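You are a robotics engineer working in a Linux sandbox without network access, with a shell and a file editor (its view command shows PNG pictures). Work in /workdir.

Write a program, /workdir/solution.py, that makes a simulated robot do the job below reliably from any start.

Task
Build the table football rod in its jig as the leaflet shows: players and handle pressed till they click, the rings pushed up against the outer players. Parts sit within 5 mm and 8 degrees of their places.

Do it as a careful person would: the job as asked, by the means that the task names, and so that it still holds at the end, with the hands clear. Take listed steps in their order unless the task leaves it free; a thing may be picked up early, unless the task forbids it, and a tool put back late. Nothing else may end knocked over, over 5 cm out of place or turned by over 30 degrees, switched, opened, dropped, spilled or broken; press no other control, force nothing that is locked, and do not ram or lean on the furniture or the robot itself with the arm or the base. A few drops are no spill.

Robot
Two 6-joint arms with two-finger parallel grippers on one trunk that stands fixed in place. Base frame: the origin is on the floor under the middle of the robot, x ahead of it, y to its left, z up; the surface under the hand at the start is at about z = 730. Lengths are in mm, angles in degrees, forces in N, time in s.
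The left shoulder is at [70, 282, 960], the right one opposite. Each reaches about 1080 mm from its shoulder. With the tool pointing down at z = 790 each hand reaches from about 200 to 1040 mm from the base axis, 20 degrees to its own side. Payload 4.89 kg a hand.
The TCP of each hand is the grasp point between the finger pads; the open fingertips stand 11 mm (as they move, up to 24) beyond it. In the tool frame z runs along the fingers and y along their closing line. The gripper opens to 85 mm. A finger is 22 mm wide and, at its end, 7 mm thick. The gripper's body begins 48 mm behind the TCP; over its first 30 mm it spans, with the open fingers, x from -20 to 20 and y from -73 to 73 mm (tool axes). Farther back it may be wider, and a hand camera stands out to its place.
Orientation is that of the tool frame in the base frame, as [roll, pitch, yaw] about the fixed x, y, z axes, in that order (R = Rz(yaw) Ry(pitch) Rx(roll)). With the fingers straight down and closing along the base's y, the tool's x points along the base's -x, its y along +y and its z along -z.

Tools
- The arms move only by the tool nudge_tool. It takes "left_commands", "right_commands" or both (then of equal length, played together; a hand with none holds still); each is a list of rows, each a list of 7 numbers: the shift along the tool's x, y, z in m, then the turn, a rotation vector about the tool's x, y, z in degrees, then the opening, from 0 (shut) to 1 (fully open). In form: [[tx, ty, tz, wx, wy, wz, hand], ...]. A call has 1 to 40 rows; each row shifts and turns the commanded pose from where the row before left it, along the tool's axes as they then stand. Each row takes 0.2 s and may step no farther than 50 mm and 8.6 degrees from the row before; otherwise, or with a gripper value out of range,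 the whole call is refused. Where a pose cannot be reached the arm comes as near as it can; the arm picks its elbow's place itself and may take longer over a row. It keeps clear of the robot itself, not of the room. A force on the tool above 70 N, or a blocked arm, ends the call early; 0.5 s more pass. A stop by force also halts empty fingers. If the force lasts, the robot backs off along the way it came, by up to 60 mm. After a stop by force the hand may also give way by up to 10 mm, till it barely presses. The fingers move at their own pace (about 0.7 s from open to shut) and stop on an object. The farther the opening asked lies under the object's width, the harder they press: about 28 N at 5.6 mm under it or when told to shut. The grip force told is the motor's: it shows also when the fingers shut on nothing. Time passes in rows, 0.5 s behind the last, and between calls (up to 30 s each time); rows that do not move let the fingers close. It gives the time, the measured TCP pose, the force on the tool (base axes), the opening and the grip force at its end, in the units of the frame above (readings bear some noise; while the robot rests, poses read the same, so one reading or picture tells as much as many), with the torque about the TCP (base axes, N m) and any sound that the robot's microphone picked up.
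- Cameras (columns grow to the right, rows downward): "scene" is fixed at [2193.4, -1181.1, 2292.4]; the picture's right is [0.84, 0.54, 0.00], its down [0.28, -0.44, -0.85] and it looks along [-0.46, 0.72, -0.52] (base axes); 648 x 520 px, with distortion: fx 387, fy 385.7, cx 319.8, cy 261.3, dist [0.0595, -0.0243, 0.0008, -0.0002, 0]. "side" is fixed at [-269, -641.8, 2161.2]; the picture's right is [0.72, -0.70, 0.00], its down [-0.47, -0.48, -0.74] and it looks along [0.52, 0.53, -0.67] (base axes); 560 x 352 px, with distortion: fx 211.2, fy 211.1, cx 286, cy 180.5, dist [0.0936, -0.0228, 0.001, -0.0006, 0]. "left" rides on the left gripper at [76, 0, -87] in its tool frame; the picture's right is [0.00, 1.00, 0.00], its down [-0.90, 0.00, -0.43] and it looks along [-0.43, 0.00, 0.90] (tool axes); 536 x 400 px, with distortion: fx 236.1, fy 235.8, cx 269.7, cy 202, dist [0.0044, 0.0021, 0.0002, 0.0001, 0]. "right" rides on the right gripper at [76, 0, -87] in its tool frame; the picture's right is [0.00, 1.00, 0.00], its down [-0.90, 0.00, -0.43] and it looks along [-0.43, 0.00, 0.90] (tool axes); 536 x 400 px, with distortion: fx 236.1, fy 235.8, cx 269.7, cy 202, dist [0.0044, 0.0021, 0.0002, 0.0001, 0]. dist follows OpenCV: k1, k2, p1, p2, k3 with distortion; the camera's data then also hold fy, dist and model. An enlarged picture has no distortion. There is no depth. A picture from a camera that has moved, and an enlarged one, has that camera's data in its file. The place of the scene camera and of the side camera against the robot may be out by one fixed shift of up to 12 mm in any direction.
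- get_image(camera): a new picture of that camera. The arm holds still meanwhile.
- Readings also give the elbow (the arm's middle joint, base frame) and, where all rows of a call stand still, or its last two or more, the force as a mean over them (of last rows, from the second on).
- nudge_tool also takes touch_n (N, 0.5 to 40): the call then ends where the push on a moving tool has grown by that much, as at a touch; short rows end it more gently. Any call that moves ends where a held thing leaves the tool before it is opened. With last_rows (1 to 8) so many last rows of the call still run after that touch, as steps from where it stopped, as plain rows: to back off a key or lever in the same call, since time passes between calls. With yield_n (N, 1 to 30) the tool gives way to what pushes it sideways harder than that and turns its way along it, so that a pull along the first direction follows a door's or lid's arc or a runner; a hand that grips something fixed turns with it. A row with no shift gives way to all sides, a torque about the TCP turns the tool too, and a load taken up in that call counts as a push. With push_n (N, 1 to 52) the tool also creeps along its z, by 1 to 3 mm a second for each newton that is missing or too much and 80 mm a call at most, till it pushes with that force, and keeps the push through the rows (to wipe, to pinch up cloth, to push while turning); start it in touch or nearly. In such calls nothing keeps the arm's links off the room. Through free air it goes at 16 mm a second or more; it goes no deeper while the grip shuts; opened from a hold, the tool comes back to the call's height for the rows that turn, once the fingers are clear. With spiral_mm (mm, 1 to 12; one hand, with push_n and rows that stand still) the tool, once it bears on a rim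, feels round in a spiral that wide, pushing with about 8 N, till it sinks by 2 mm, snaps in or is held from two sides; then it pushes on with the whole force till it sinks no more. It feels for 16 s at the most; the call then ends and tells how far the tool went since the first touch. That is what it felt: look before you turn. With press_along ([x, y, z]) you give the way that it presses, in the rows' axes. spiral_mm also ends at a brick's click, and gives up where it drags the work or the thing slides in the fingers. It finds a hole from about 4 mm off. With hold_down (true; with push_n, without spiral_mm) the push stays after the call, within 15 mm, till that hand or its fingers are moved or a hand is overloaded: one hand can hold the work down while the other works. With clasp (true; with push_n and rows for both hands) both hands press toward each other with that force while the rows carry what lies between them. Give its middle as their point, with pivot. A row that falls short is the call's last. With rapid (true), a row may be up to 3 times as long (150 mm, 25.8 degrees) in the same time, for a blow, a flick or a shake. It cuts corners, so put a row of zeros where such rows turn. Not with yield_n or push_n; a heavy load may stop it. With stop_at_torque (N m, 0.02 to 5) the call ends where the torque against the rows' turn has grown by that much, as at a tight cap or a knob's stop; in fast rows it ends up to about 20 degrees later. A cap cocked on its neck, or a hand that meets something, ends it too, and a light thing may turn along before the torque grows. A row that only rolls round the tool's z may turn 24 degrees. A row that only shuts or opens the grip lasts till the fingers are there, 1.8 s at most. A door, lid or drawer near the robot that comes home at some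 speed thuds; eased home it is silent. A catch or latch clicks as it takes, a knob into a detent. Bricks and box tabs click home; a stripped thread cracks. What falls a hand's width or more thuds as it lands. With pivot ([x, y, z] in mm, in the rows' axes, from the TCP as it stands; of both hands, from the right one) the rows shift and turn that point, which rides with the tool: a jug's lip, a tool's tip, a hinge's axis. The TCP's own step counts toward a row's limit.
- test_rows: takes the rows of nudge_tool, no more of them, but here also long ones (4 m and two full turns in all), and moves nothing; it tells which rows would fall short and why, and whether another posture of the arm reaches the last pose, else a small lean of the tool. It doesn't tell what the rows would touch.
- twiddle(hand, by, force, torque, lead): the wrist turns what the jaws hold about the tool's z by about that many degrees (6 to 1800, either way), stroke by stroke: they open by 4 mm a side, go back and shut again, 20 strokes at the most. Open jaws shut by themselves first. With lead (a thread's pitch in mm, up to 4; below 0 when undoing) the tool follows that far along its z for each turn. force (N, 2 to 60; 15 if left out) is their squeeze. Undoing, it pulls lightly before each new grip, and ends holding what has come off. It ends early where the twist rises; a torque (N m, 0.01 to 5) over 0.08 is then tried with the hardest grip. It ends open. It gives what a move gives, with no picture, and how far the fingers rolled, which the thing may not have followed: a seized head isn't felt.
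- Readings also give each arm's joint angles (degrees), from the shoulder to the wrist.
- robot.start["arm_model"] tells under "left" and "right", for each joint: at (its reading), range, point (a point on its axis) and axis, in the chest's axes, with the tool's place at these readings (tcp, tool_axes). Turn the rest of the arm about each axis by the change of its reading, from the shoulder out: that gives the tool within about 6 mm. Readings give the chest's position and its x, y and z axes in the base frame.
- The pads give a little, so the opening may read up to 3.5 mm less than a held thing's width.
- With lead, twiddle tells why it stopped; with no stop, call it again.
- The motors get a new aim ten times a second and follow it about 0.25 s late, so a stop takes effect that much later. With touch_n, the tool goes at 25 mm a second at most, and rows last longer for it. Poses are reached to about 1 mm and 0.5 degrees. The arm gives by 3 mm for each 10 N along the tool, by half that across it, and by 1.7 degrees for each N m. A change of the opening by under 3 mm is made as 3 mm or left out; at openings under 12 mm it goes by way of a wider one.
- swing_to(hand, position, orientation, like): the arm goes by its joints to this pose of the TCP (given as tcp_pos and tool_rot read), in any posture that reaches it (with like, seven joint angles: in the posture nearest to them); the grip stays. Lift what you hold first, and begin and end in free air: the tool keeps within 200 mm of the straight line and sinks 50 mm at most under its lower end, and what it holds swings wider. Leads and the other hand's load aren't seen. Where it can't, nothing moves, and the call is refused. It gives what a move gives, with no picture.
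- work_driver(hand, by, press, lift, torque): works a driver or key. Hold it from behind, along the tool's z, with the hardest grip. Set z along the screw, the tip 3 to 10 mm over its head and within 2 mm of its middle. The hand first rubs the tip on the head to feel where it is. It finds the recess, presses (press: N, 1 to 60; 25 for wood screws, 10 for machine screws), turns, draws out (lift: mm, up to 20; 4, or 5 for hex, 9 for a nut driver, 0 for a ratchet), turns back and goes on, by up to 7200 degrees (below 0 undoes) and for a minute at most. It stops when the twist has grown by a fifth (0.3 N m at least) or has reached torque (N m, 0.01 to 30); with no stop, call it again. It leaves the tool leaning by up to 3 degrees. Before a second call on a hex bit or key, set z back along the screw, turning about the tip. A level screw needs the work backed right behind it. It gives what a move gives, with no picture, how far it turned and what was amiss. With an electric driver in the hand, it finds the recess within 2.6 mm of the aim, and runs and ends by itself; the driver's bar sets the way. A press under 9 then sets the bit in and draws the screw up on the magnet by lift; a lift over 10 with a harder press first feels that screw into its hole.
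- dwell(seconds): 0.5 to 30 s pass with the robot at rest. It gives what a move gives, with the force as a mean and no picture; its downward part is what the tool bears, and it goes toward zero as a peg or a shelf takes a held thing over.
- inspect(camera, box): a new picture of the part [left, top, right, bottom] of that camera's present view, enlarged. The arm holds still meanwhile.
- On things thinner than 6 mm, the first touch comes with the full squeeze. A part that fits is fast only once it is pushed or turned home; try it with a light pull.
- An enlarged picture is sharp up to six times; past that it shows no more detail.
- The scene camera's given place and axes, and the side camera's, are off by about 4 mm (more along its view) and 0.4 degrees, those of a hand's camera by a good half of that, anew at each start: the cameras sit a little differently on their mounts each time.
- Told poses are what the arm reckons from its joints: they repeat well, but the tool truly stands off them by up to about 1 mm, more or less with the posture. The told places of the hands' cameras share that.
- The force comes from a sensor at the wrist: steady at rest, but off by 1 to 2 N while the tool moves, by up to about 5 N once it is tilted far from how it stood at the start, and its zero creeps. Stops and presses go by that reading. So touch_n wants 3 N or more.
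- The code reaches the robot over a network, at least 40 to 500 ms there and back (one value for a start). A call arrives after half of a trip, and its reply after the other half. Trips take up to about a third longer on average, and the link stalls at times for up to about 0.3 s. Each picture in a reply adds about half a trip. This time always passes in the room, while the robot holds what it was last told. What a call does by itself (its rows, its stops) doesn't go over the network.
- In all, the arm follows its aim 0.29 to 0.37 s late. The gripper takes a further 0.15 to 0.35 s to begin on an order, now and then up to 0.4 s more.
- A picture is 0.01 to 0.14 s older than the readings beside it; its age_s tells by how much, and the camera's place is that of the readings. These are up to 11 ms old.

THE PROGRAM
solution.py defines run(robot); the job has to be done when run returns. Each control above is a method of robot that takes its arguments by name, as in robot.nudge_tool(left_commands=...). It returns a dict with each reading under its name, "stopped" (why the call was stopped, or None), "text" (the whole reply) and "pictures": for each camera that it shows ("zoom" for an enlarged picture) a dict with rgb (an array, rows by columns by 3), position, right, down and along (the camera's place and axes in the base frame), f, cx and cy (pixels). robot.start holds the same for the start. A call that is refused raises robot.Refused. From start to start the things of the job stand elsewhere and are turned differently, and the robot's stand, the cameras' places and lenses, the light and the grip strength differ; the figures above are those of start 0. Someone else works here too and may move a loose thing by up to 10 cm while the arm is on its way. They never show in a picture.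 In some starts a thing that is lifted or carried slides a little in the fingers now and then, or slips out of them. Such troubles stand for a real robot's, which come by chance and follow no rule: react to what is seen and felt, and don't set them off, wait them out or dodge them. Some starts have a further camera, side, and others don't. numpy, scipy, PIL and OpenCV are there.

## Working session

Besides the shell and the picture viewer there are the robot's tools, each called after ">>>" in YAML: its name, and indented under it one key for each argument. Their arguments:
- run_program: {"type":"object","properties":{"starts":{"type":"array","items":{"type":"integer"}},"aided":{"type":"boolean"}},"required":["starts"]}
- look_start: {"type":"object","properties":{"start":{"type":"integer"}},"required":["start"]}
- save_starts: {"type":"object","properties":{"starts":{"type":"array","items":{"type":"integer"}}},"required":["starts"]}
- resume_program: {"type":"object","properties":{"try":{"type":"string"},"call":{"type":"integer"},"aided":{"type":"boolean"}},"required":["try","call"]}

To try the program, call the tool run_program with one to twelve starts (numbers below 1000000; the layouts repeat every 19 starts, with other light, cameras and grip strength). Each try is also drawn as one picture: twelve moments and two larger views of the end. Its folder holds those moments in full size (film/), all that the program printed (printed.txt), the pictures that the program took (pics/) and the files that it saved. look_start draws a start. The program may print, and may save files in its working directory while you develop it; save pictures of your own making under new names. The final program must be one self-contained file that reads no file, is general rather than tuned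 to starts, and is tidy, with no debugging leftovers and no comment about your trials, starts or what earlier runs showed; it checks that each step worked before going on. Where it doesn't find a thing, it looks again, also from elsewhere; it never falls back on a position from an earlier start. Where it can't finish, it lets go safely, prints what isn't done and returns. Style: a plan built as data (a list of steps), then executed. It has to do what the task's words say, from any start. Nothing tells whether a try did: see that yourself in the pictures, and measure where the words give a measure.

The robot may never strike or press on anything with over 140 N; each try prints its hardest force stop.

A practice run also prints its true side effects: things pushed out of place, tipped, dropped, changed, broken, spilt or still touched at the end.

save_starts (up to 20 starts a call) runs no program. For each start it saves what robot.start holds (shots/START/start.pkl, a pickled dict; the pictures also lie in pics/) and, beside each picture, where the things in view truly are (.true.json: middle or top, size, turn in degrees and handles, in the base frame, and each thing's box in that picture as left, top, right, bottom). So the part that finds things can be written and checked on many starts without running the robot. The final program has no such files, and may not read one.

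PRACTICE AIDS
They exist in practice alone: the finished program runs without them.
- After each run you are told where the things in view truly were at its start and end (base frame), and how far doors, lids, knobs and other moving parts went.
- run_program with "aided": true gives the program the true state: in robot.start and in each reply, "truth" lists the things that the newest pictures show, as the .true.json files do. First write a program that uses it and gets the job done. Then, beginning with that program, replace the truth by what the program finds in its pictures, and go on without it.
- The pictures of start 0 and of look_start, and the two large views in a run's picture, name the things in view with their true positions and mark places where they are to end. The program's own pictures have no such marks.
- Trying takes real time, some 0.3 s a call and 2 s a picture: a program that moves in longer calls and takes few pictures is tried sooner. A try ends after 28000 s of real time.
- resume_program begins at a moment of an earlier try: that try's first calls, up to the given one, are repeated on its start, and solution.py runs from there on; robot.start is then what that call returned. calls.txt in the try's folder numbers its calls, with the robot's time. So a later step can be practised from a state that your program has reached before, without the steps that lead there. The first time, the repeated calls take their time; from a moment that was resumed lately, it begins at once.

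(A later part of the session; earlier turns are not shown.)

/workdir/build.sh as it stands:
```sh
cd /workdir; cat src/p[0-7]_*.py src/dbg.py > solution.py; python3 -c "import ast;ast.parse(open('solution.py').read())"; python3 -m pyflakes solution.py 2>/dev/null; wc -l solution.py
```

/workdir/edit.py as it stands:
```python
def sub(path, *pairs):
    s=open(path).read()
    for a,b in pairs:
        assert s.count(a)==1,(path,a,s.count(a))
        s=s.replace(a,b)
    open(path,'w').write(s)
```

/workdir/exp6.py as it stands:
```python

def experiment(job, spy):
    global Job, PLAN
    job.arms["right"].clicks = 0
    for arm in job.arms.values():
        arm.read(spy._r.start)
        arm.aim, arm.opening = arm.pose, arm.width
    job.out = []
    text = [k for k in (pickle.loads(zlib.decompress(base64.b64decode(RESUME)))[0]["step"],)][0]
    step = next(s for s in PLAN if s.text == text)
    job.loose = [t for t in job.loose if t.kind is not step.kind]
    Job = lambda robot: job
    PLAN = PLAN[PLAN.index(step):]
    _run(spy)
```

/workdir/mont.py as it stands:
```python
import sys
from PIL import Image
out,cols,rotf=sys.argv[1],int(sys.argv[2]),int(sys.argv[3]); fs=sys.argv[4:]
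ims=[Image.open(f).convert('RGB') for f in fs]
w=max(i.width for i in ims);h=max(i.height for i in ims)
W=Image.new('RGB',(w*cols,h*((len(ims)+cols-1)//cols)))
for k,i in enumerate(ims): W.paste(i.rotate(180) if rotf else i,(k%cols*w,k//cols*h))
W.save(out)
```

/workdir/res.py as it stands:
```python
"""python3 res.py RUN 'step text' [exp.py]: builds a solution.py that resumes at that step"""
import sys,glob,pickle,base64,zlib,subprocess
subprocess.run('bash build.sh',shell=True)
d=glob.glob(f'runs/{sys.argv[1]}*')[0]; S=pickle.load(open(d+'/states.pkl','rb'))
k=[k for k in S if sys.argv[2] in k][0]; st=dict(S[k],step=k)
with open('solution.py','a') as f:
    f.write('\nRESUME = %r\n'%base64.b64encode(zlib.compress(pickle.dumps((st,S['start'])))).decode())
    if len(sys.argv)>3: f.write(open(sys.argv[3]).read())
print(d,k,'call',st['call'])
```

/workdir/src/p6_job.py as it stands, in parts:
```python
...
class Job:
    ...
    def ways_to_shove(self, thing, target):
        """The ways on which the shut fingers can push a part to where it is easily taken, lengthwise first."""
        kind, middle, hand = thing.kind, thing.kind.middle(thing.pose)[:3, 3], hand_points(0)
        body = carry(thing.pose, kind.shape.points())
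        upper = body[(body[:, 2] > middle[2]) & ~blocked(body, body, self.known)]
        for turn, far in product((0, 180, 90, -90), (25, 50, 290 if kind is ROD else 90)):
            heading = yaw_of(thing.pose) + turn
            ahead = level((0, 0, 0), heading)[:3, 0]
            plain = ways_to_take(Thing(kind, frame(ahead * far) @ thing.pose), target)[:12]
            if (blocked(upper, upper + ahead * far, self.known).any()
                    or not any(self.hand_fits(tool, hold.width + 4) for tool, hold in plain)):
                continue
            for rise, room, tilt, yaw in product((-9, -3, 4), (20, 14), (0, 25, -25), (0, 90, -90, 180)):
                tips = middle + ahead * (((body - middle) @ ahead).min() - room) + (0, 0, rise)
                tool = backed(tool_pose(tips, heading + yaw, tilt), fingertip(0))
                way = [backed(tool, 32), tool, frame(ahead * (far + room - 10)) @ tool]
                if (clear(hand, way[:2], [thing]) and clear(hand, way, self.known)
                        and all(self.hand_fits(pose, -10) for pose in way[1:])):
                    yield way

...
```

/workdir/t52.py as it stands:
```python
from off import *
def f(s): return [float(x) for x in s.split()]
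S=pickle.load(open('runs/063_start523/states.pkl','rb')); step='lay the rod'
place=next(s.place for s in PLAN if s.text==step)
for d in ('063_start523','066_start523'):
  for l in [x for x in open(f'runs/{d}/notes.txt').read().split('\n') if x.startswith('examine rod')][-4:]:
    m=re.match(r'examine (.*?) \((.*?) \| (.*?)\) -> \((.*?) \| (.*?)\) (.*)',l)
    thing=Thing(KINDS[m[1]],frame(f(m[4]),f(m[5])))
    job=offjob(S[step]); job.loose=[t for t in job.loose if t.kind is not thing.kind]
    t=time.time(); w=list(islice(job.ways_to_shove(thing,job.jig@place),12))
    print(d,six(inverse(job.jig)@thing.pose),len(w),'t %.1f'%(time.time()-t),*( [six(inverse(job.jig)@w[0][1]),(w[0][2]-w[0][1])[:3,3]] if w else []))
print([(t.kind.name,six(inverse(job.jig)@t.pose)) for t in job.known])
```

```bash
cd /workdir && export OMP_NUM_THREADS=1 && python3 - <<'P'
from edit import sub
sub('src/p6_job.py',('@ thing.pose), target)[:12]','@ thing.pose), target)[:6 * len(kind.grips)]'))
P
bash build.sh && python3 t52.py | head -8 && python3 res.py 063_start523 'lay the rod' exp6.py
```

```text
1795 solution.py
063_start523 [ 84.62 -41.22   9.11   0.09  -0.08 -90.3 ] 12 t 14.5 [ 86.26 278.05  29.54   0.47 179.89  -0.19] [  -2.62 -299.99    0.  ]
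063_start523 [ 84.42 -42.02  10.01   0.09  -0.08 -90.3 ] 12 t 14.2 [ 86.07 277.24  24.45   0.47 179.89  -0.19] [  -2.62 -299.99    0.  ]
063_start523 [ 84.32 -42.62  10.61   0.09  -0.08 -90.2 ] 12 t 10.4 [ 85.41 276.65  25.05   0.31 179.89  -0.19] [  -2.09 -299.99    0.  ]
063_start523 [ 84.22 -42.92  11.01   0.29   0.12 -90.2 ] 12 t 11.1 [ 85.31 276.37  25.45   0.31 179.89  -0.19] [  -2.1  -299.99    0.  ]
066_start523 [ 84.72 -41.12   9.51  -0.01  -0.18 -90.3 ] 12 t 15.1 [ 86.35 278.14  29.94   0.47 179.89  -0.19] [  -2.62 -299.99    0.  ]
066_start523 [ 84.52 -41.52   9.41  -0.01  -0.18 -90.3 ] 12 t 16.7 [ 86.16 277.74  29.84   0.47 179.89  -0.19] [  -2.62 -299.99    0.  ]
066_start523 [ 84.52 -42.12   9.81   0.09  -0.08 -90.2 ] 12 t 13.7 [ 85.61 277.15  24.25   0.31 179.89  -0.19] [  -2.09 -299.99    0.  ]
066_start523 [ 84.82 -41.22   8.91   0.09  -0.08 -90.2 ] 12 t 13.4 [ 85.9  278.06  29.34   0.31 179.89  -0.19] [  -2.09 -299.99    0.  ]
1795 solution.py
runs/063_start523 lay the rod call 261
```

>>> resume_program:
  try: "runs/063_start523"
  call: 339
  aided: true

```text
start 523: the program ran to its end; ended at 1674 s after 412 calls; force stops 0; side effects: none; picture: runs/067_start523/film.png
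truly, at the start (base frame, mm): player back shell middle [697.0, 238.0, 739.0], turned 169.0 degrees; player back shell middle [611.0, -439.0, 739.0], turned -32.0 degrees; player back shell middle [482.0, -343.0, 739.0], turned 155.0 degrees; football rod middle [781.0, -130.0, 758.0], turned 0.0 degrees; spacer middle [721.0, 24.0, 749.0], turned 0.0 degrees; buffer middle [722.0, -124.0, 751.0], turned 91.0 degrees; spacer middle [722.0, 99.0, 749.0], turned 0.0 degrees; buffer middle [722.0, -189.0, 751.0], turned -90.0 degrees; bearing middle [722.0, -45.0, 753.0], turned 180.0 degrees; player front shell middle [527.0, 222.0, 737.0], turned 119.0 degrees; player front shell middle [484.0, -101.0, 737.0], turned -12.0 degrees; player front shell middle [560.0, -639.0, 737.0], turned 80.0 degrees; rod handle middle [722.0, -305.0, 750.0], turned -2.0 degrees
truly, at the end (base frame, mm): player back shell middle [606.0, 99.0, 770.0], turned -90.0 degrees; player back shell middle [606.0, -280.0, 770.0], turned -90.0 degrees; player back shell middle [606.0, -90.0, 770.0], turned -90.0 degrees; football rod middle [625.0, -123.0, 775.0], turned 180.0 degrees; spacer middle [624.0, -303.0, 774.0], turned 0.0 degrees; buffer middle [625.0, 142.0, 774.0], turned 180.0 degrees; spacer middle [625.0, 122.0, 774.0], turned 0.0 degrees; buffer middle [625.0, -323.0, 774.0], turned 0.0 degrees; bearing middle [625.0, -347.0, 774.0], turned 0.0 degrees; player front shell middle [606.0, 99.0, 782.0], turned -90.0 degrees; player front shell middle [606.0, -90.0, 782.0], turned -90.0 degrees; player front shell middle [606.0, -280.0, 782.0], turned -90.0 degrees; rod handle middle [625.0, -423.0, 774.0], turned 179.0 degrees
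Trouble in 'lay the rod': no hand could take the rod where it lay
Trouble in 'lay the rod': no hand could take the rod where it lay
The rod is built.
```

```bash
cd /workdir && bash final.sh && cp solution.py bak/final_1630.py && cp -r src bak/src_1630 && diff bak/final_1455.py solution.py; grep -n -i -E "open\(|pickle|truth|note|debug|TODO" solution.py
```

```text
1608 lines; notes left: 0
UNUSED in module {'flat_looks', 'grips', 'CELL', 'SIZE', 'direct', 'length', 'cost', 'vital', 'CORNER'}
1185c1185
<         """Measures how the load sits in the fingers. If `wary`, it takes less to believe that it has slid."""
---
>         """Measures how the load sits in the fingers, if it shows there. If `wary`, a slide is sooner believed."""
1195c1195
<         if support > 0.35:
---
>         if support > 0.45:
1196a1197
>         return support > 0.45
1242c1243
<         for turn, far in product((0, 180, 90, -90), (25, 50, 260 if kind is ROD else 90)):
---
>         for turn, far in product((0, 180, 90, -90), (25, 50, 290 if kind is ROD else 90)):
1245c1246
<             plain = ways_to_take(Thing(kind, frame(ahead * far) @ thing.pose), target)[:12]
---
>             plain = ways_to_take(Thing(kind, frame(ahead * far) @ thing.pose), target)[:6 * len(kind.grips)]
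1286c1287
<                 turns = (0, 180) if kind is HANDLE else (0,)
---
>                 turns = (0, 180) if kind is HANDLE and height else (0,)    # its ends are best told from above
1459c1460,1461
<             self.find_load(arm, pictures, wary=tries % 2)
---
>             if not self.find_load(arm, pictures, wary=tries % 2) and tries:
>                 raise Trouble(f"the {kind.name} has shifted too far in the fingers")
```

>>> run_program:
  starts: [800,801,802,803,804,805,806,807,808,809]

```text
start 800: the program ran to its end; ended at 635 s after 395 calls; force stops 0; side effects: none; picture: runs/068_start800/film.png
truly, at the start (base frame, mm): player back shell middle [625.0, 392.0, 739.0], turned -97.0 degrees; player back shell middle [368.0, -32.0, 739.0], turned -180.0 degrees; player back shell middle [522.0, -351.0, 739.0], turned 146.0 degrees; football rod middle [681.0, -30.0, 758.0], turned 0.0 degrees; spacer middle [622.0, 124.0, 749.0], turned 0.0 degrees; buffer middle [622.0, -24.0, 751.0], turned 91.0 degrees; spacer middle [622.0, 199.0, 749.0], turned 0.0 degrees; buffer middle [622.0, -89.0, 751.0], turned -90.0 degrees; bearing middle [622.0, 55.0, 753.0], turned 180.0 degrees; player front shell middle [383.0, 187.0, 737.0], turned 148.0 degrees; player front shell middle [425.0, 291.0, 737.0], turned 88.0 degrees; player front shell middle [576.0, -498.0, 737.0], turned 107.0 degrees; rod handle middle [622.0, -205.0, 750.0], turned -2.0 degrees; leaflet middle [879.0, 87.0, 863.0], turned -88.0 degrees
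truly, at the end (base frame, mm): player back shell middle [505.0, 199.0, 770.0], turned -90.0 degrees; player back shell middle [506.0, 11.0, 770.0], turned -90.0 degrees; player back shell middle [507.0, -179.0, 770.0], turned -90.0 degrees; football rod middle [525.0, -23.0, 775.0], turned -180.0 degrees; spacer middle [526.0, -203.0, 774.0], turned -1.0 degrees; buffer middle [524.0, 242.0, 774.0], turned 180.0 degrees; spacer middle [524.0, 222.0, 774.0], turned 1.0 degrees; buffer middle [526.0, -223.0, 774.0], turned 179.0 degrees; bearing middle [526.0, -247.0, 774.0], turned -180.0 degrees; player front shell middle [506.0, 11.0, 782.0], turned -90.0 degrees; player front shell middle [505.0, 199.0, 782.0], turned -90.0 degrees; player front shell middle [507.0, -179.0, 782.0], turned -90.0 degrees; rod handle middle [527.0, -323.0, 774.0], turned 0.0 degrees; wash nozzle middle [420.0, -840.0, 746.0], turned -90.0 degrees; wash nozzle middle [480.0, -840.0, 746.0], turned -90.0 degrees; wash nozzle middle [540.0, -840.0, 746.0], turned -90.0 degrees
The rod is built.

start 801: the program ran to its end; ended at 612 s after 396 calls; force stops 0; side effects: none; picture: runs/068_start801/film.png
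truly, at the start (base frame, mm): player back shell middle [709.0, 383.0, 739.0], turned 150.0 degrees; player back shell middle [477.0, -302.0, 739.0], turned -173.0 degrees; player back shell middle [446.0, -98.0, 739.0], turned -174.0 degrees; football rod middle [731.0, -30.0, 758.0], turned 0.0 degrees; spacer middle [672.0, 124.0, 749.0], turned 0.0 degrees; buffer middle [672.0, -24.0, 751.0], turned 91.0 degrees; spacer middle [672.0, 199.0, 749.0], turned 0.0 degrees; buffer middle [672.0, -89.0, 751.0], turned -90.0 degrees; bearing middle [672.0, 55.0, 753.0], turned 180.0 degrees; player front shell middle [425.0, 69.0, 737.0], turned 19.0 degrees; player front shell middle [444.0, 337.0, 737.0], turned 147.0 degrees; player front shell middle [543.0, -477.0, 737.0], turned -62.0 degrees; rod handle middle [672.0, -205.0, 750.0], turned -2.0 degrees; leaflet middle [916.0, -131.0, 863.0], turned -97.0 degrees
truly, at the end (base frame, mm): player back shell middle [556.0, 200.0, 770.0], turned -90.0 degrees; player back shell middle [557.0, -180.0, 770.0], turned -90.0 degrees; player back shell middle [556.0, 11.0, 770.0], turned -90.0 degrees; football rod middle [576.0, -23.0, 775.0], turned -180.0 degrees; spacer middle [576.0, -203.0, 774.0], turned 0.0 degrees; buffer middle [575.0, 243.0, 774.0], turned -1.0 degrees; spacer middle [575.0, 223.0, 774.0], turned -179.0 degrees; buffer middle [576.0, -223.0, 774.0], turned 0.0 degrees; bearing middle [576.0, -247.0, 774.0], turned -180.0 degrees; player front shell middle [556.0, 11.0, 782.0], turned -90.0 degrees; player front shell middle [556.0, 200.0, 782.0], turned -90.0 degrees; player front shell middle [557.0, -180.0, 782.0], turned -90.0 degrees; rod handle middle [576.0, -323.0, 774.0],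 turned 0.0 degrees; wash nozzle middle [470.0, -840.0, 746.0], turned -90.0 degrees; wash nozzle middle [530.0, -840.0, 746.0], turned -90.0 degrees; wash nozzle middle [590.0, -840.0, 746.0], turned -90.0 degrees
The rod is built.

start 802: the program ran to its end; ended at 690 s after 409 calls; force stops 0; side effects: none; picture: runs/068_start802/film.png
truly, at the start (base frame, mm): player back shell middle [506.0, 353.0, 739.0], turned -69.0 degrees; player back shell middle [465.0, -185.0, 739.0], turned 160.0 degrees; player back shell middle [544.0, -400.0, 739.0], turned -169.0 degrees; football rod middle [781.0, -80.0, 758.0], turned 0.0 degrees; spacer middle [722.0, 74.0, 749.0], turned 0.0 degrees; buffer middle [722.0, -74.0, 751.0], turned 91.0 degrees; spacer middle [722.0, 149.0, 749.0], turned 0.0 degrees; buffer middle [722.0, -139.0, 751.0], turned -90.0 degrees; bearing middle [722.0, 5.0, 753.0], turned 180.0 degrees; player front shell middle [462.0, 145.0, 737.0], turned 150.0 degrees; player front shell middle [478.0, -32.0, 737.0], turned -171.0 degrees; player front shell middle [584.0, -560.0, 737.0], turned -125.0 degrees; rod handle middle [722.0, -255.0, 750.0], turned -2.0 degrees
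truly, at the end (base frame, mm): player back shell middle [606.0, 149.0, 770.0], turned -90.0 degrees; player back shell middle [606.0, -39.0, 770.0], turned -90.0 degrees; player back shell middle [607.0, -230.0, 770.0], turned -90.0 degrees; football rod middle [626.0, -73.0, 775.0], turned -180.0 degrees; spacer middle [626.0, -253.0, 774.0], turned 0.0 degrees; buffer middle [625.0, 192.0, 774.0], turned 180.0 degrees; spacer middle [625.0, 172.0, 774.0], turned 0.0 degrees; buffer middle [626.0, -273.0, 774.0], turned 180.0 degrees; bearing middle [626.0, -298.0, 774.0], turned 180.0 degrees; player front shell middle [606.0, 149.0, 782.0], turned -90.0 degrees; player front shell middle [606.0, -40.0, 782.0], turned -90.0 degrees; player front shell middle [607.0, -230.0, 782.0], turned -90.0 degrees; rod handle middle [626.0, -373.0, 774.0], turned 1.0 degrees
The rod is built.

start 803: the program ran to its end; ended at 683 s after 407 calls; force stops 0; side effects: none; picture: runs/068_start803/film.png
truly, at the start (base frame, mm): player back shell middle [522.0, 232.0, 739.0], turned 36.0 degrees; player back shell middle [465.0, -347.0, 739.0], turned 140.0 degrees; player back shell middle [674.0, -445.0, 739.0], turned -119.0 degrees; football rod middle [781.0, -130.0, 758.0], turned 0.0 degrees; spacer middle [721.0, 24.0, 749.0], turned 0.0 degrees; buffer middle [722.0, -124.0, 751.0], turned 91.0 degrees; spacer middle [722.0, 99.0, 749.0], turned 0.0 degrees; buffer middle [722.0, -189.0, 751.0], turned -90.0 degrees; bearing middle [722.0, -45.0, 753.0], turned 180.0 degrees; player front shell middle [663.0, 246.0, 737.0], turned -24.0 degrees; player front shell middle [461.0, 65.0, 737.0], turned 16.0 degrees; player front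 shell middle [589.0, -583.0, 737.0], turned -75.0 degrees; rod handle middle [722.0, -305.0, 750.0], turned -2.0 degrees; leaflet middle [991.0, -14.0, 863.0], turned -88.0 degrees
truly, at the end (base frame, mm): player back shell middle [605.0, 99.0, 770.0], turned -90.0 degrees; player back shell middle [606.0, -90.0, 770.0], turned -90.0 degrees; player back shell middle [607.0, -280.0, 770.0], turned -90.0 degrees; football rod middle [625.0, -123.0, 775.0], turned -180.0 degrees; spacer middle [625.0, -303.0, 774.0], turned 180.0 degrees; buffer middle [624.0, 142.0, 774.0], turned 180.0 degrees; spacer middle [624.0, 122.0, 774.0], turned 4.0 degrees; buffer middle [625.0, -324.0, 774.0], turned -180.0 degrees; bearing middle [625.0, -348.0, 774.0], turned -180.0 degrees; player front shell middle [605.0, 99.0, 782.0], turned -90.0 degrees; player front shell middle [606.0, -90.0, 782.0], turned -90.0 degrees; player front shell middle [607.0, -280.0, 782.0], turned -90.0 degrees; rod handle middle [626.0, -423.0, 774.0], turned 1.0 degrees
The rod is built.

start 804: the program ran to its end; ended at 711 s after 431 calls; force stops 0; side effects: none; picture: runs/068_start804/film.png
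truly, at the start (base frame, mm): player back shell middle [302.0, 150.0, 739.0], turned 177.0 degrees; player back shell middle [415.0, -384.0, 739.0], turned 107.0 degrees; player back shell middle [273.0, -308.0, 739.0], turned -136.0 degrees; football rod middle [581.0, -130.0, 758.0], turned 0.0 degrees; spacer middle [521.0, 24.0, 749.0], turned 0.0 degrees; buffer middle [522.0, -124.0, 751.0], turned 91.0 degrees; spacer middle [522.0, 99.0, 749.0], turned 0.0 degrees; buffer middle [522.0, -189.0, 751.0], turned -90.0 degrees; bearing middle [522.0, -45.0, 753.0], turned 180.0 degrees; player front shell middle [407.0, 254.0, 737.0], turned -60.0 degrees; player front shell middle [478.0, 166.0, 737.0], turned -98.0 degrees; player front shell middle [299.0, -511.0, 737.0], turned -131.0 degrees; rod handle middle [522.0, -305.0, 750.0], turned -2.0 degrees; leaflet middle [784.0, -111.0, 863.0], turned -93.0 degrees; nail bag middle [1055.0, -265.0, 1175.0], turned 172.0 degrees; tip box middle [1055.0, -145.0, 1133.0], turned -168.0 degrees
truly, at the end (base frame, mm): player back shell middle [405.0, 99.0, 770.0], turned -90.0 degrees; player back shell middle [406.0, -280.0, 770.0], turned -90.0 degrees; football rod middle [425.0, -123.0, 775.0], turned -180.0 degrees; spacer middle [425.0, -303.0, 774.0], turned -180.0 degrees; buffer middle [424.0, 142.0, 774.0], turned 178.0 degrees; spacer middle [424.0, 122.0, 774.0], turned 1.0 degrees; buffer middle [426.0, -323.0, 774.0], turned -180.0 degrees; bearing middle [426.0, -347.0, 774.0], turned -180.0 degrees; player front shell middle [405.0, 99.0, 782.0], turned -90.0 degrees; player front shell middle [406.0, -89.0, 782.0], turned -90.0 degrees; player front shell middle [406.0, -280.0, 782.0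], turned -90.0 degrees; rod handle middle [426.0, -423.0, 774.0], turned 1.0 degrees
The rod is built.

start 805: the program ran to its end; ended at 884 s after 466 calls; force stops 0; side effects: none; picture: runs/068_start805/film.png
truly, at the start (base frame, mm): player back shell middle [435.0, 389.0, 739.0], turned -49.0 degrees; player back shell middle [328.0, -178.0, 739.0], turned -159.0 degrees; player back shell middle [392.0, -468.0, 739.0], turned 38.0 degrees; football rod middle [631.0, -30.0, 758.0], turned 0.0 degrees; spacer middle [572.0, 124.0, 749.0], turned 0.0 degrees; buffer middle [572.0, -24.0, 751.0], turned 91.0 degrees; spacer middle [572.0, 199.0, 749.0], turned 0.0 degrees; buffer middle [572.0, -89.0, 751.0], turned -90.0 degrees; bearing middle [572.0, 55.0, 753.0], turned 180.0 degrees; player front shell middle [560.0, 398.0, 737.0], turned 31.0 degrees; player front shell middle [342.0, 113.0, 737.0], turned 2.0 degrees; player front shell middle [435.0, -306.0, 737.0], turned 103.0 degrees; rod handle middle [572.0, -205.0, 750.0], turned -2.0 degrees; leaflet middle [804.0, 67.0, 863.0], turned -80.0 degrees; paper coaster middle [1075.0, 525.0, 1051.0], turned 180.0 degrees
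truly, at the end (base frame, mm): player back shell middle [456.0, 199.0, 770.0], turned -90.0 degrees; player back shell middle [457.0, 11.0, 770.0], turned -90.0 degrees; player back shell middle [457.0, -179.0, 770.0], turned -90.0 degrees; football rod middle [475.0, -23.0, 775.0], turned -180.0 degrees; spacer middle [476.0, -203.0, 774.0], turned 0.0 degrees; buffer middle [475.0, 242.0, 774.0], turned 180.0 degrees; spacer middle [475.0, 222.0, 774.0], turned 179.0 degrees; buffer middle [476.0, -223.0, 774.0], turned 180.0 degrees; bearing middle [476.0, -247.0, 774.0], turned 0.0 degrees; player front shell middle [456.0, 199.0, 782.0], turned -90.0 degrees; player front shell middle [457.0, 10.0, 782.0], turned -90.0 degrees; player front shell middle [457.0, -180.0, 782.0], turned -90.0 degrees; rod handle middle [476.0, -323.0, 774.0], turned -180.0 degrees; wash nozzle middle [370.0, -840.0, 746.0], turned -90.0 degrees; wash nozzle middle [430.0, -840.0, 746.0], turned -90.0 degrees; wash nozzle middle [490.0, -840.0, 746.0], turned -90.0 degrees
Trouble in 'thread the right spacer': the spacer slipped out of the fingers
Trouble in 'thread the bearing': the bearing slipped out of the fingers
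The rod is built.

start 806: the program ran to its end; ended at 697 s after 406 calls; force stops 0; side effects: none; picture: runs/068_start806/film.png
truly, at the start (base frame, mm): player back shell middle [483.0, 183.0, 739.0], turned -98.0 degrees; player back shell middle [397.0, -210.0, 739.0], turned 136.0 degrees; player back shell middle [537.0, -585.0, 739.0], turned -70.0 degrees; football rod middle [731.0, -130.0, 758.0], turned 0.0 degrees; spacer middle [671.0, 24.0, 749.0], turned 0.0 degrees; buffer middle [672.0, -124.0, 751.0], turned 91.0 degrees; spacer middle [672.0, 99.0, 749.0], turned 0.0 degrees; buffer middle [672.0, -189.0, 751.0], turned -90.0 degrees; bearing middle [672.0, -45.0, 753.0], turned 180.0 degrees; player front shell middle [572.0, 289.0, 737.0], turned 39.0 degrees; player front shell middle [426.0, 62.0, 737.0], turned -1.0 degrees; player front shell middle [495.0, -439.0, 737.0], turned 130.0 degrees; rod handle middle [672.0, -305.0, 750.0], turned -2.0 degrees; leaflet middle [909.0, -130.0, 863.0], turned -82.0 degrees
truly, at the end (base frame, mm): player back shell middle [556.0, 99.0, 770.0], turned -90.0 degrees; player back shell middle [556.0, -89.0, 770.0], turned -90.0 degrees; player back shell middle [556.0, -280.0, 770.0], turned -90.0 degrees; football rod middle [575.0, -123.0, 775.0], turned -180.0 degrees; spacer middle [575.0, -304.0, 774.0], turned -180.0 degrees; buffer middle [574.0, 142.0, 774.0], turned 180.0 degrees; spacer middle [575.0, 122.0, 774.0], turned 9.0 degrees; buffer middle [576.0, -324.0, 774.0], turned 0.0 degrees; bearing middle [576.0, -348.0, 774.0], turned 180.0 degrees; player front shell middle [556.0, 99.0, 782.0], turned -90.0 degrees; player front shell middle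 [556.0, -89.0, 782.0], turned -90.0 degrees; player front shell middle [556.0, -280.0, 782.0], turned -90.0 degrees; rod handle middle [576.0, -423.0, 774.0], turned 180.0 degrees
The rod is built.

start 807: the program ran to its end; ended at 621 s after 387 calls; force stops 0; side effects: none; picture: runs/068_start807/film.png
truly, at the start (base frame, mm): player back shell middle [500.0, 288.0, 739.0], turned 82.0 degrees; player back shell middle [331.0, -233.0, 739.0], turned 35.0 degrees; player back shell middle [356.0, -410.0, 739.0], turned 11.0 degrees; football rod middle [631.0, -30.0, 758.0], turned 0.0 degrees; spacer middle [572.0, 124.0, 749.0], turned 0.0 degrees; buffer middle [572.0, -24.0, 751.0], turned 91.0 degrees; spacer middle [572.0, 199.0, 749.0], turned 0.0 degrees; buffer middle [572.0, -89.0, 751.0], turned -90.0 degrees; bearing middle [572.0, 55.0, 753.0], turned 180.0 degrees; player front shell middle [408.0, 400.0, 737.0], turned 55.0 degrees; player front shell middle [329.0, 200.0, 737.0], turned 157.0 degrees; player front shell middle [473.0, -349.0, 737.0], turned 67.0 degrees; rod handle middle [572.0, -205.0, 750.0], turned -2.0 degrees; leaflet middle [808.0, -73.0, 863.0], turned -92.0 degrees
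truly, at the end (base frame, mm): player back shell middle [457.0, 199.0, 770.0], turned -90.0 degrees; player back shell middle [457.0, 11.0, 770.0], turned -90.0 degrees; player back shell middle [456.0, -180.0, 770.0], turned -90.0 degrees; football rod middle [475.0, -23.0, 775.0], turned 180.0 degrees; spacer middle [475.0, -203.0, 774.0], turned 0.0 degrees; buffer middle [476.0, 242.0, 774.0], turned 2.0 degrees; spacer middle [476.0, 222.0, 774.0], turned 3.0 degrees; buffer middle [475.0, -223.0, 774.0], turned 0.0 degrees; bearing middle [475.0, -247.0, 774.0], turned 179.0 degrees; player front shell middle [457.0, 199.0, 782.0], turned -90.0 degrees; player front shell middle [457.0, 11.0, 782.0], turned -90.0 degrees; player front shell middle [456.0, -180.0, 782.0], turned -90.0 degrees; rod handle middle [475.0, -323.0, 774.0], turned 2.0 degrees; wash nozzle middle [370.0, -840.0, 746.0], turned -90.0 degrees; wash nozzle middle [430.0, -840.0, 746.0], turned -90.0 degrees; wash nozzle middle [490.0, -840.0, 746.0], turned -90.0 degrees
The rod is built.

start 808: the program ran to its end; ended at 608 s after 393 calls; force stops 0; side effects: none; picture: runs/068_start808/film.png
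truly, at the start (base frame, mm): player back shell middle [697.0, 238.0, 739.0], turned 169.0 degrees; player back shell middle [611.0, -439.0, 739.0], turned -32.0 degrees; player back shell middle [482.0, -343.0, 739.0], turned 155.0 degrees; football rod middle [781.0, -130.0, 758.0], turned 0.0 degrees; spacer middle [721.0, 24.0, 749.0], turned 0.0 degrees; buffer middle [722.0, -124.0, 751.0], turned 91.0 degrees; spacer middle [722.0, 99.0, 749.0], turned 0.0 degrees; buffer middle [722.0, -189.0, 751.0], turned -90.0 degrees; bearing middle [722.0, -45.0, 753.0], turned 180.0 degrees; player front shell middle [527.0, 222.0, 737.0], turned 119.0 degrees; player front shell middle [484.0, -101.0, 737.0], turned -12.0 degrees; player front shell middle [560.0, -639.0, 737.0], turned 80.0 degrees; rod handle middle [722.0, -305.0, 750.0], turned -2.0 degrees; leaflet middle [959.0, -43.0, 863.0], turned -90.0 degrees
truly, at the end (base frame, mm): player back shell middle [607.0, 99.0, 770.0], turned -90.0 degrees; player back shell middle [607.0, -280.0, 770.0], turned -90.0 degrees; player back shell middle [607.0, -89.0, 770.0], turned -90.0 degrees; football rod middle [626.0, -123.0, 775.0], turned 180.0 degrees; spacer middle [626.0, -303.0, 774.0], turned 0.0 degrees; buffer middle [626.0, 143.0, 774.0], turned 0.0 degrees; spacer middle [626.0, 123.0, 774.0], turned 0.0 degrees; buffer middle [626.0, -323.0, 774.0], turned 0.0 degrees; bearing middle [626.0, -347.0, 774.0], turned 180.0 degrees; player front shell middle [607.0, 99.0, 782.0], turned -90.0 degrees; player front shell middle [607.0, -89.0, 782.0], turned -90.0 degrees; player front shell middle [607.0, -280.0, 782.0], turned -90.0 degrees; rod handle middle [626.0, -423.0, 774.0], turned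 0.0 degrees
The rod is built.

start 809: the program ran to its end; ended at 561 s after 395 calls; force stops 0; side effects: none; picture: runs/068_start809/film.png
truly, at the start (base frame, mm): player back shell middle [457.0, 410.0, 739.0], turned -100.0 degrees; player back shell middle [366.0, -103.0, 739.0], turned -17.0 degrees; player back shell middle [456.0, -476.0, 739.0], turned 46.0 degrees; football rod middle [681.0, -30.0, 758.0], turned 0.0 degrees; spacer middle [622.0, 124.0, 749.0], turned 0.0 degrees; buffer middle [622.0, -24.0, 751.0], turned 91.0 degrees; spacer middle [622.0, 199.0, 749.0], turned 0.0 degrees; buffer middle [622.0, -89.0, 751.0], turned -90.0 degrees; bearing middle [622.0, 55.0, 753.0], turned 180.0 degrees; player front shell middle [368.0, 227.0, 737.0], turned -161.0 degrees; player front shell middle [356.0, 52.0, 737.0], turned -8.0 degrees; player front shell middle [453.0, -323.0, 737.0], turned -121.0 degrees; rod handle middle [622.0, -205.0, 750.0], turned -2.0 degrees; leaflet middle [826.0, -106.0, 863.0], turned -93.0 degrees
truly, at the end (base frame, mm): player back shell middle [505.0, 199.0, 770.0], turned -90.0 degrees; player back shell middle [506.0, 11.0, 770.0], turned -90.0 degrees; player back shell middle [507.0, -180.0, 770.0], turned -90.0 degrees; football rod middle [525.0, -24.0, 775.0], turned -180.0 degrees; spacer middle [526.0, -203.0, 774.0], turned -180.0 degrees; buffer middle [524.0, 242.0, 774.0], turned 165.0 degrees; spacer middle [524.0, 222.0, 774.0], turned 1.0 degrees; buffer middle [526.0, -224.0, 774.0], turned -180.0 degrees; bearing middle [526.0, -248.0, 774.0], turned -180.0 degrees; player front shell middle [505.0, 199.0, 782.0], turned -90.0 degrees; player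 front shell middle [506.0, 11.0, 782.0], turned -90.0 degrees; player front shell middle [507.0, -180.0, 782.0], turned -90.0 degrees; rod handle middle [527.0, -324.0, 774.0], turned 180.0 degrees; wash nozzle middle [420.0, -840.0, 746.0], turned -90.0 degrees; wash nozzle middle [480.0, -840.0, 746.0], turned -90.0 degrees; wash nozzle middle [540.0, -840.0, 746.0], turned -90.0 degrees
The rod is built.
```

```bash
cd /workdir && cmp solution.py runs/068_start809/solution.py && echo same && ls runs/068_start804/pics | grep png | tr '\n' ' ' && echo && ls runs/068_start809/pics | grep png | tail -3
```

```text
same
000_left.png 000_right.png 000_scene.png 000_side.png 005_right.png 007_right.png 010_right.png 013_right.png 017_left.png 019_left.png 022_left.png 024_left.png 027_left.png 030_left.png 037_right.png 040_right.png 043_right.png 046_right.png 054_zoom.png 058_zoom.png 066_left.png 067_zoom.png 074_zoom.png 086_zoom.png 097_zoom.png 114_left.png 115_zoom.png 121_zoom.png 127_zoom.png 130_zoom.png 139_right.png 140_zoom.png 146_zoom.png 150_zoom.png 153_zoom.png 161_right.png 162_zoom.png 168_right.png 173_zoom.png 176_zoom.png 183_left.png 184_zoom.png 191_zoom.png 208_zoom.png 211_zoom.png 219_left.png 220_zoom.png 226_zoom.png 255_zoom.png 268_zoom.png 285_right.png 286_zoom.png 292_right.png 293_zoom.png 299_zoom.png 318_zoom.png 321_zoom.png 329_zoom.png 335_left.png 339_zoom.png 343_zoom.png 351_zoom.png 354_zoom.png 358_left.png 363_zoom.png 366_zoom.png 373_zoom.png 381_right.png 384_zoom.png 387_zoom.png 395_zoom.png 398_zoom.png 403_right.png 406_zoom.png 409_zoom.png 417_zoom.png 424_right.png 427_zoom.png 430_zoom.png 438_zoom.png 444_right.png 447_right.png 461_right.png 463_right.png 467_left.png 474_left.png 
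425_right.png
428_left.png
434_left.png
```

View /workdir/runs/068_start804/film.png

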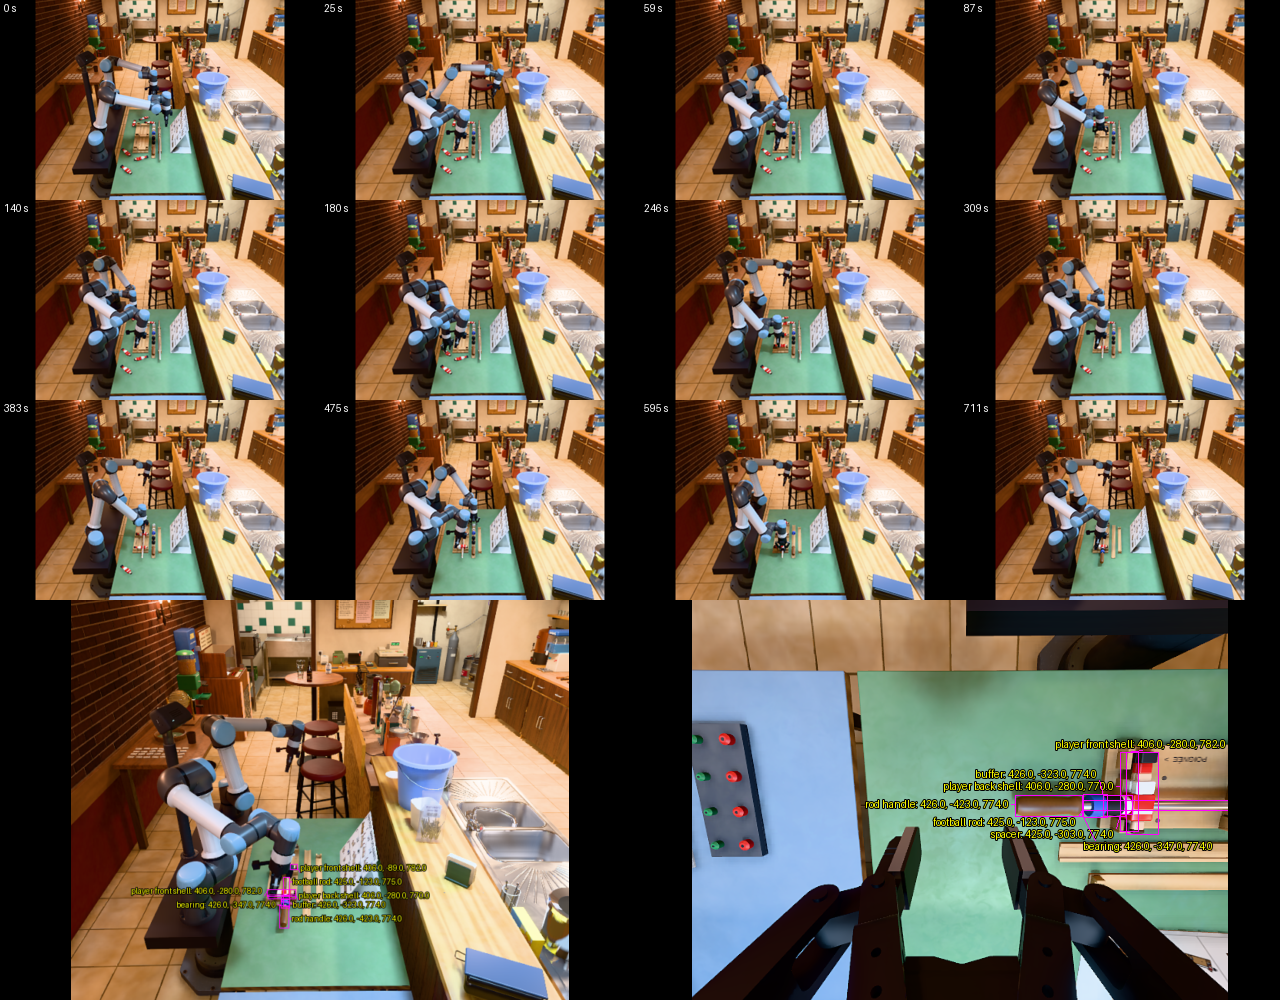

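```bash
cd /workdir && P=runs/068_start804/pics && python3 mont.py v/chk.png 3 0 $P/121_zoom.png $P/219_left.png $P/226_zoom.png $P/474_left.png runs/068_start809/pics/434_left.png runs/068_start809/pics/425_right.png
```

```text
(no output)
```

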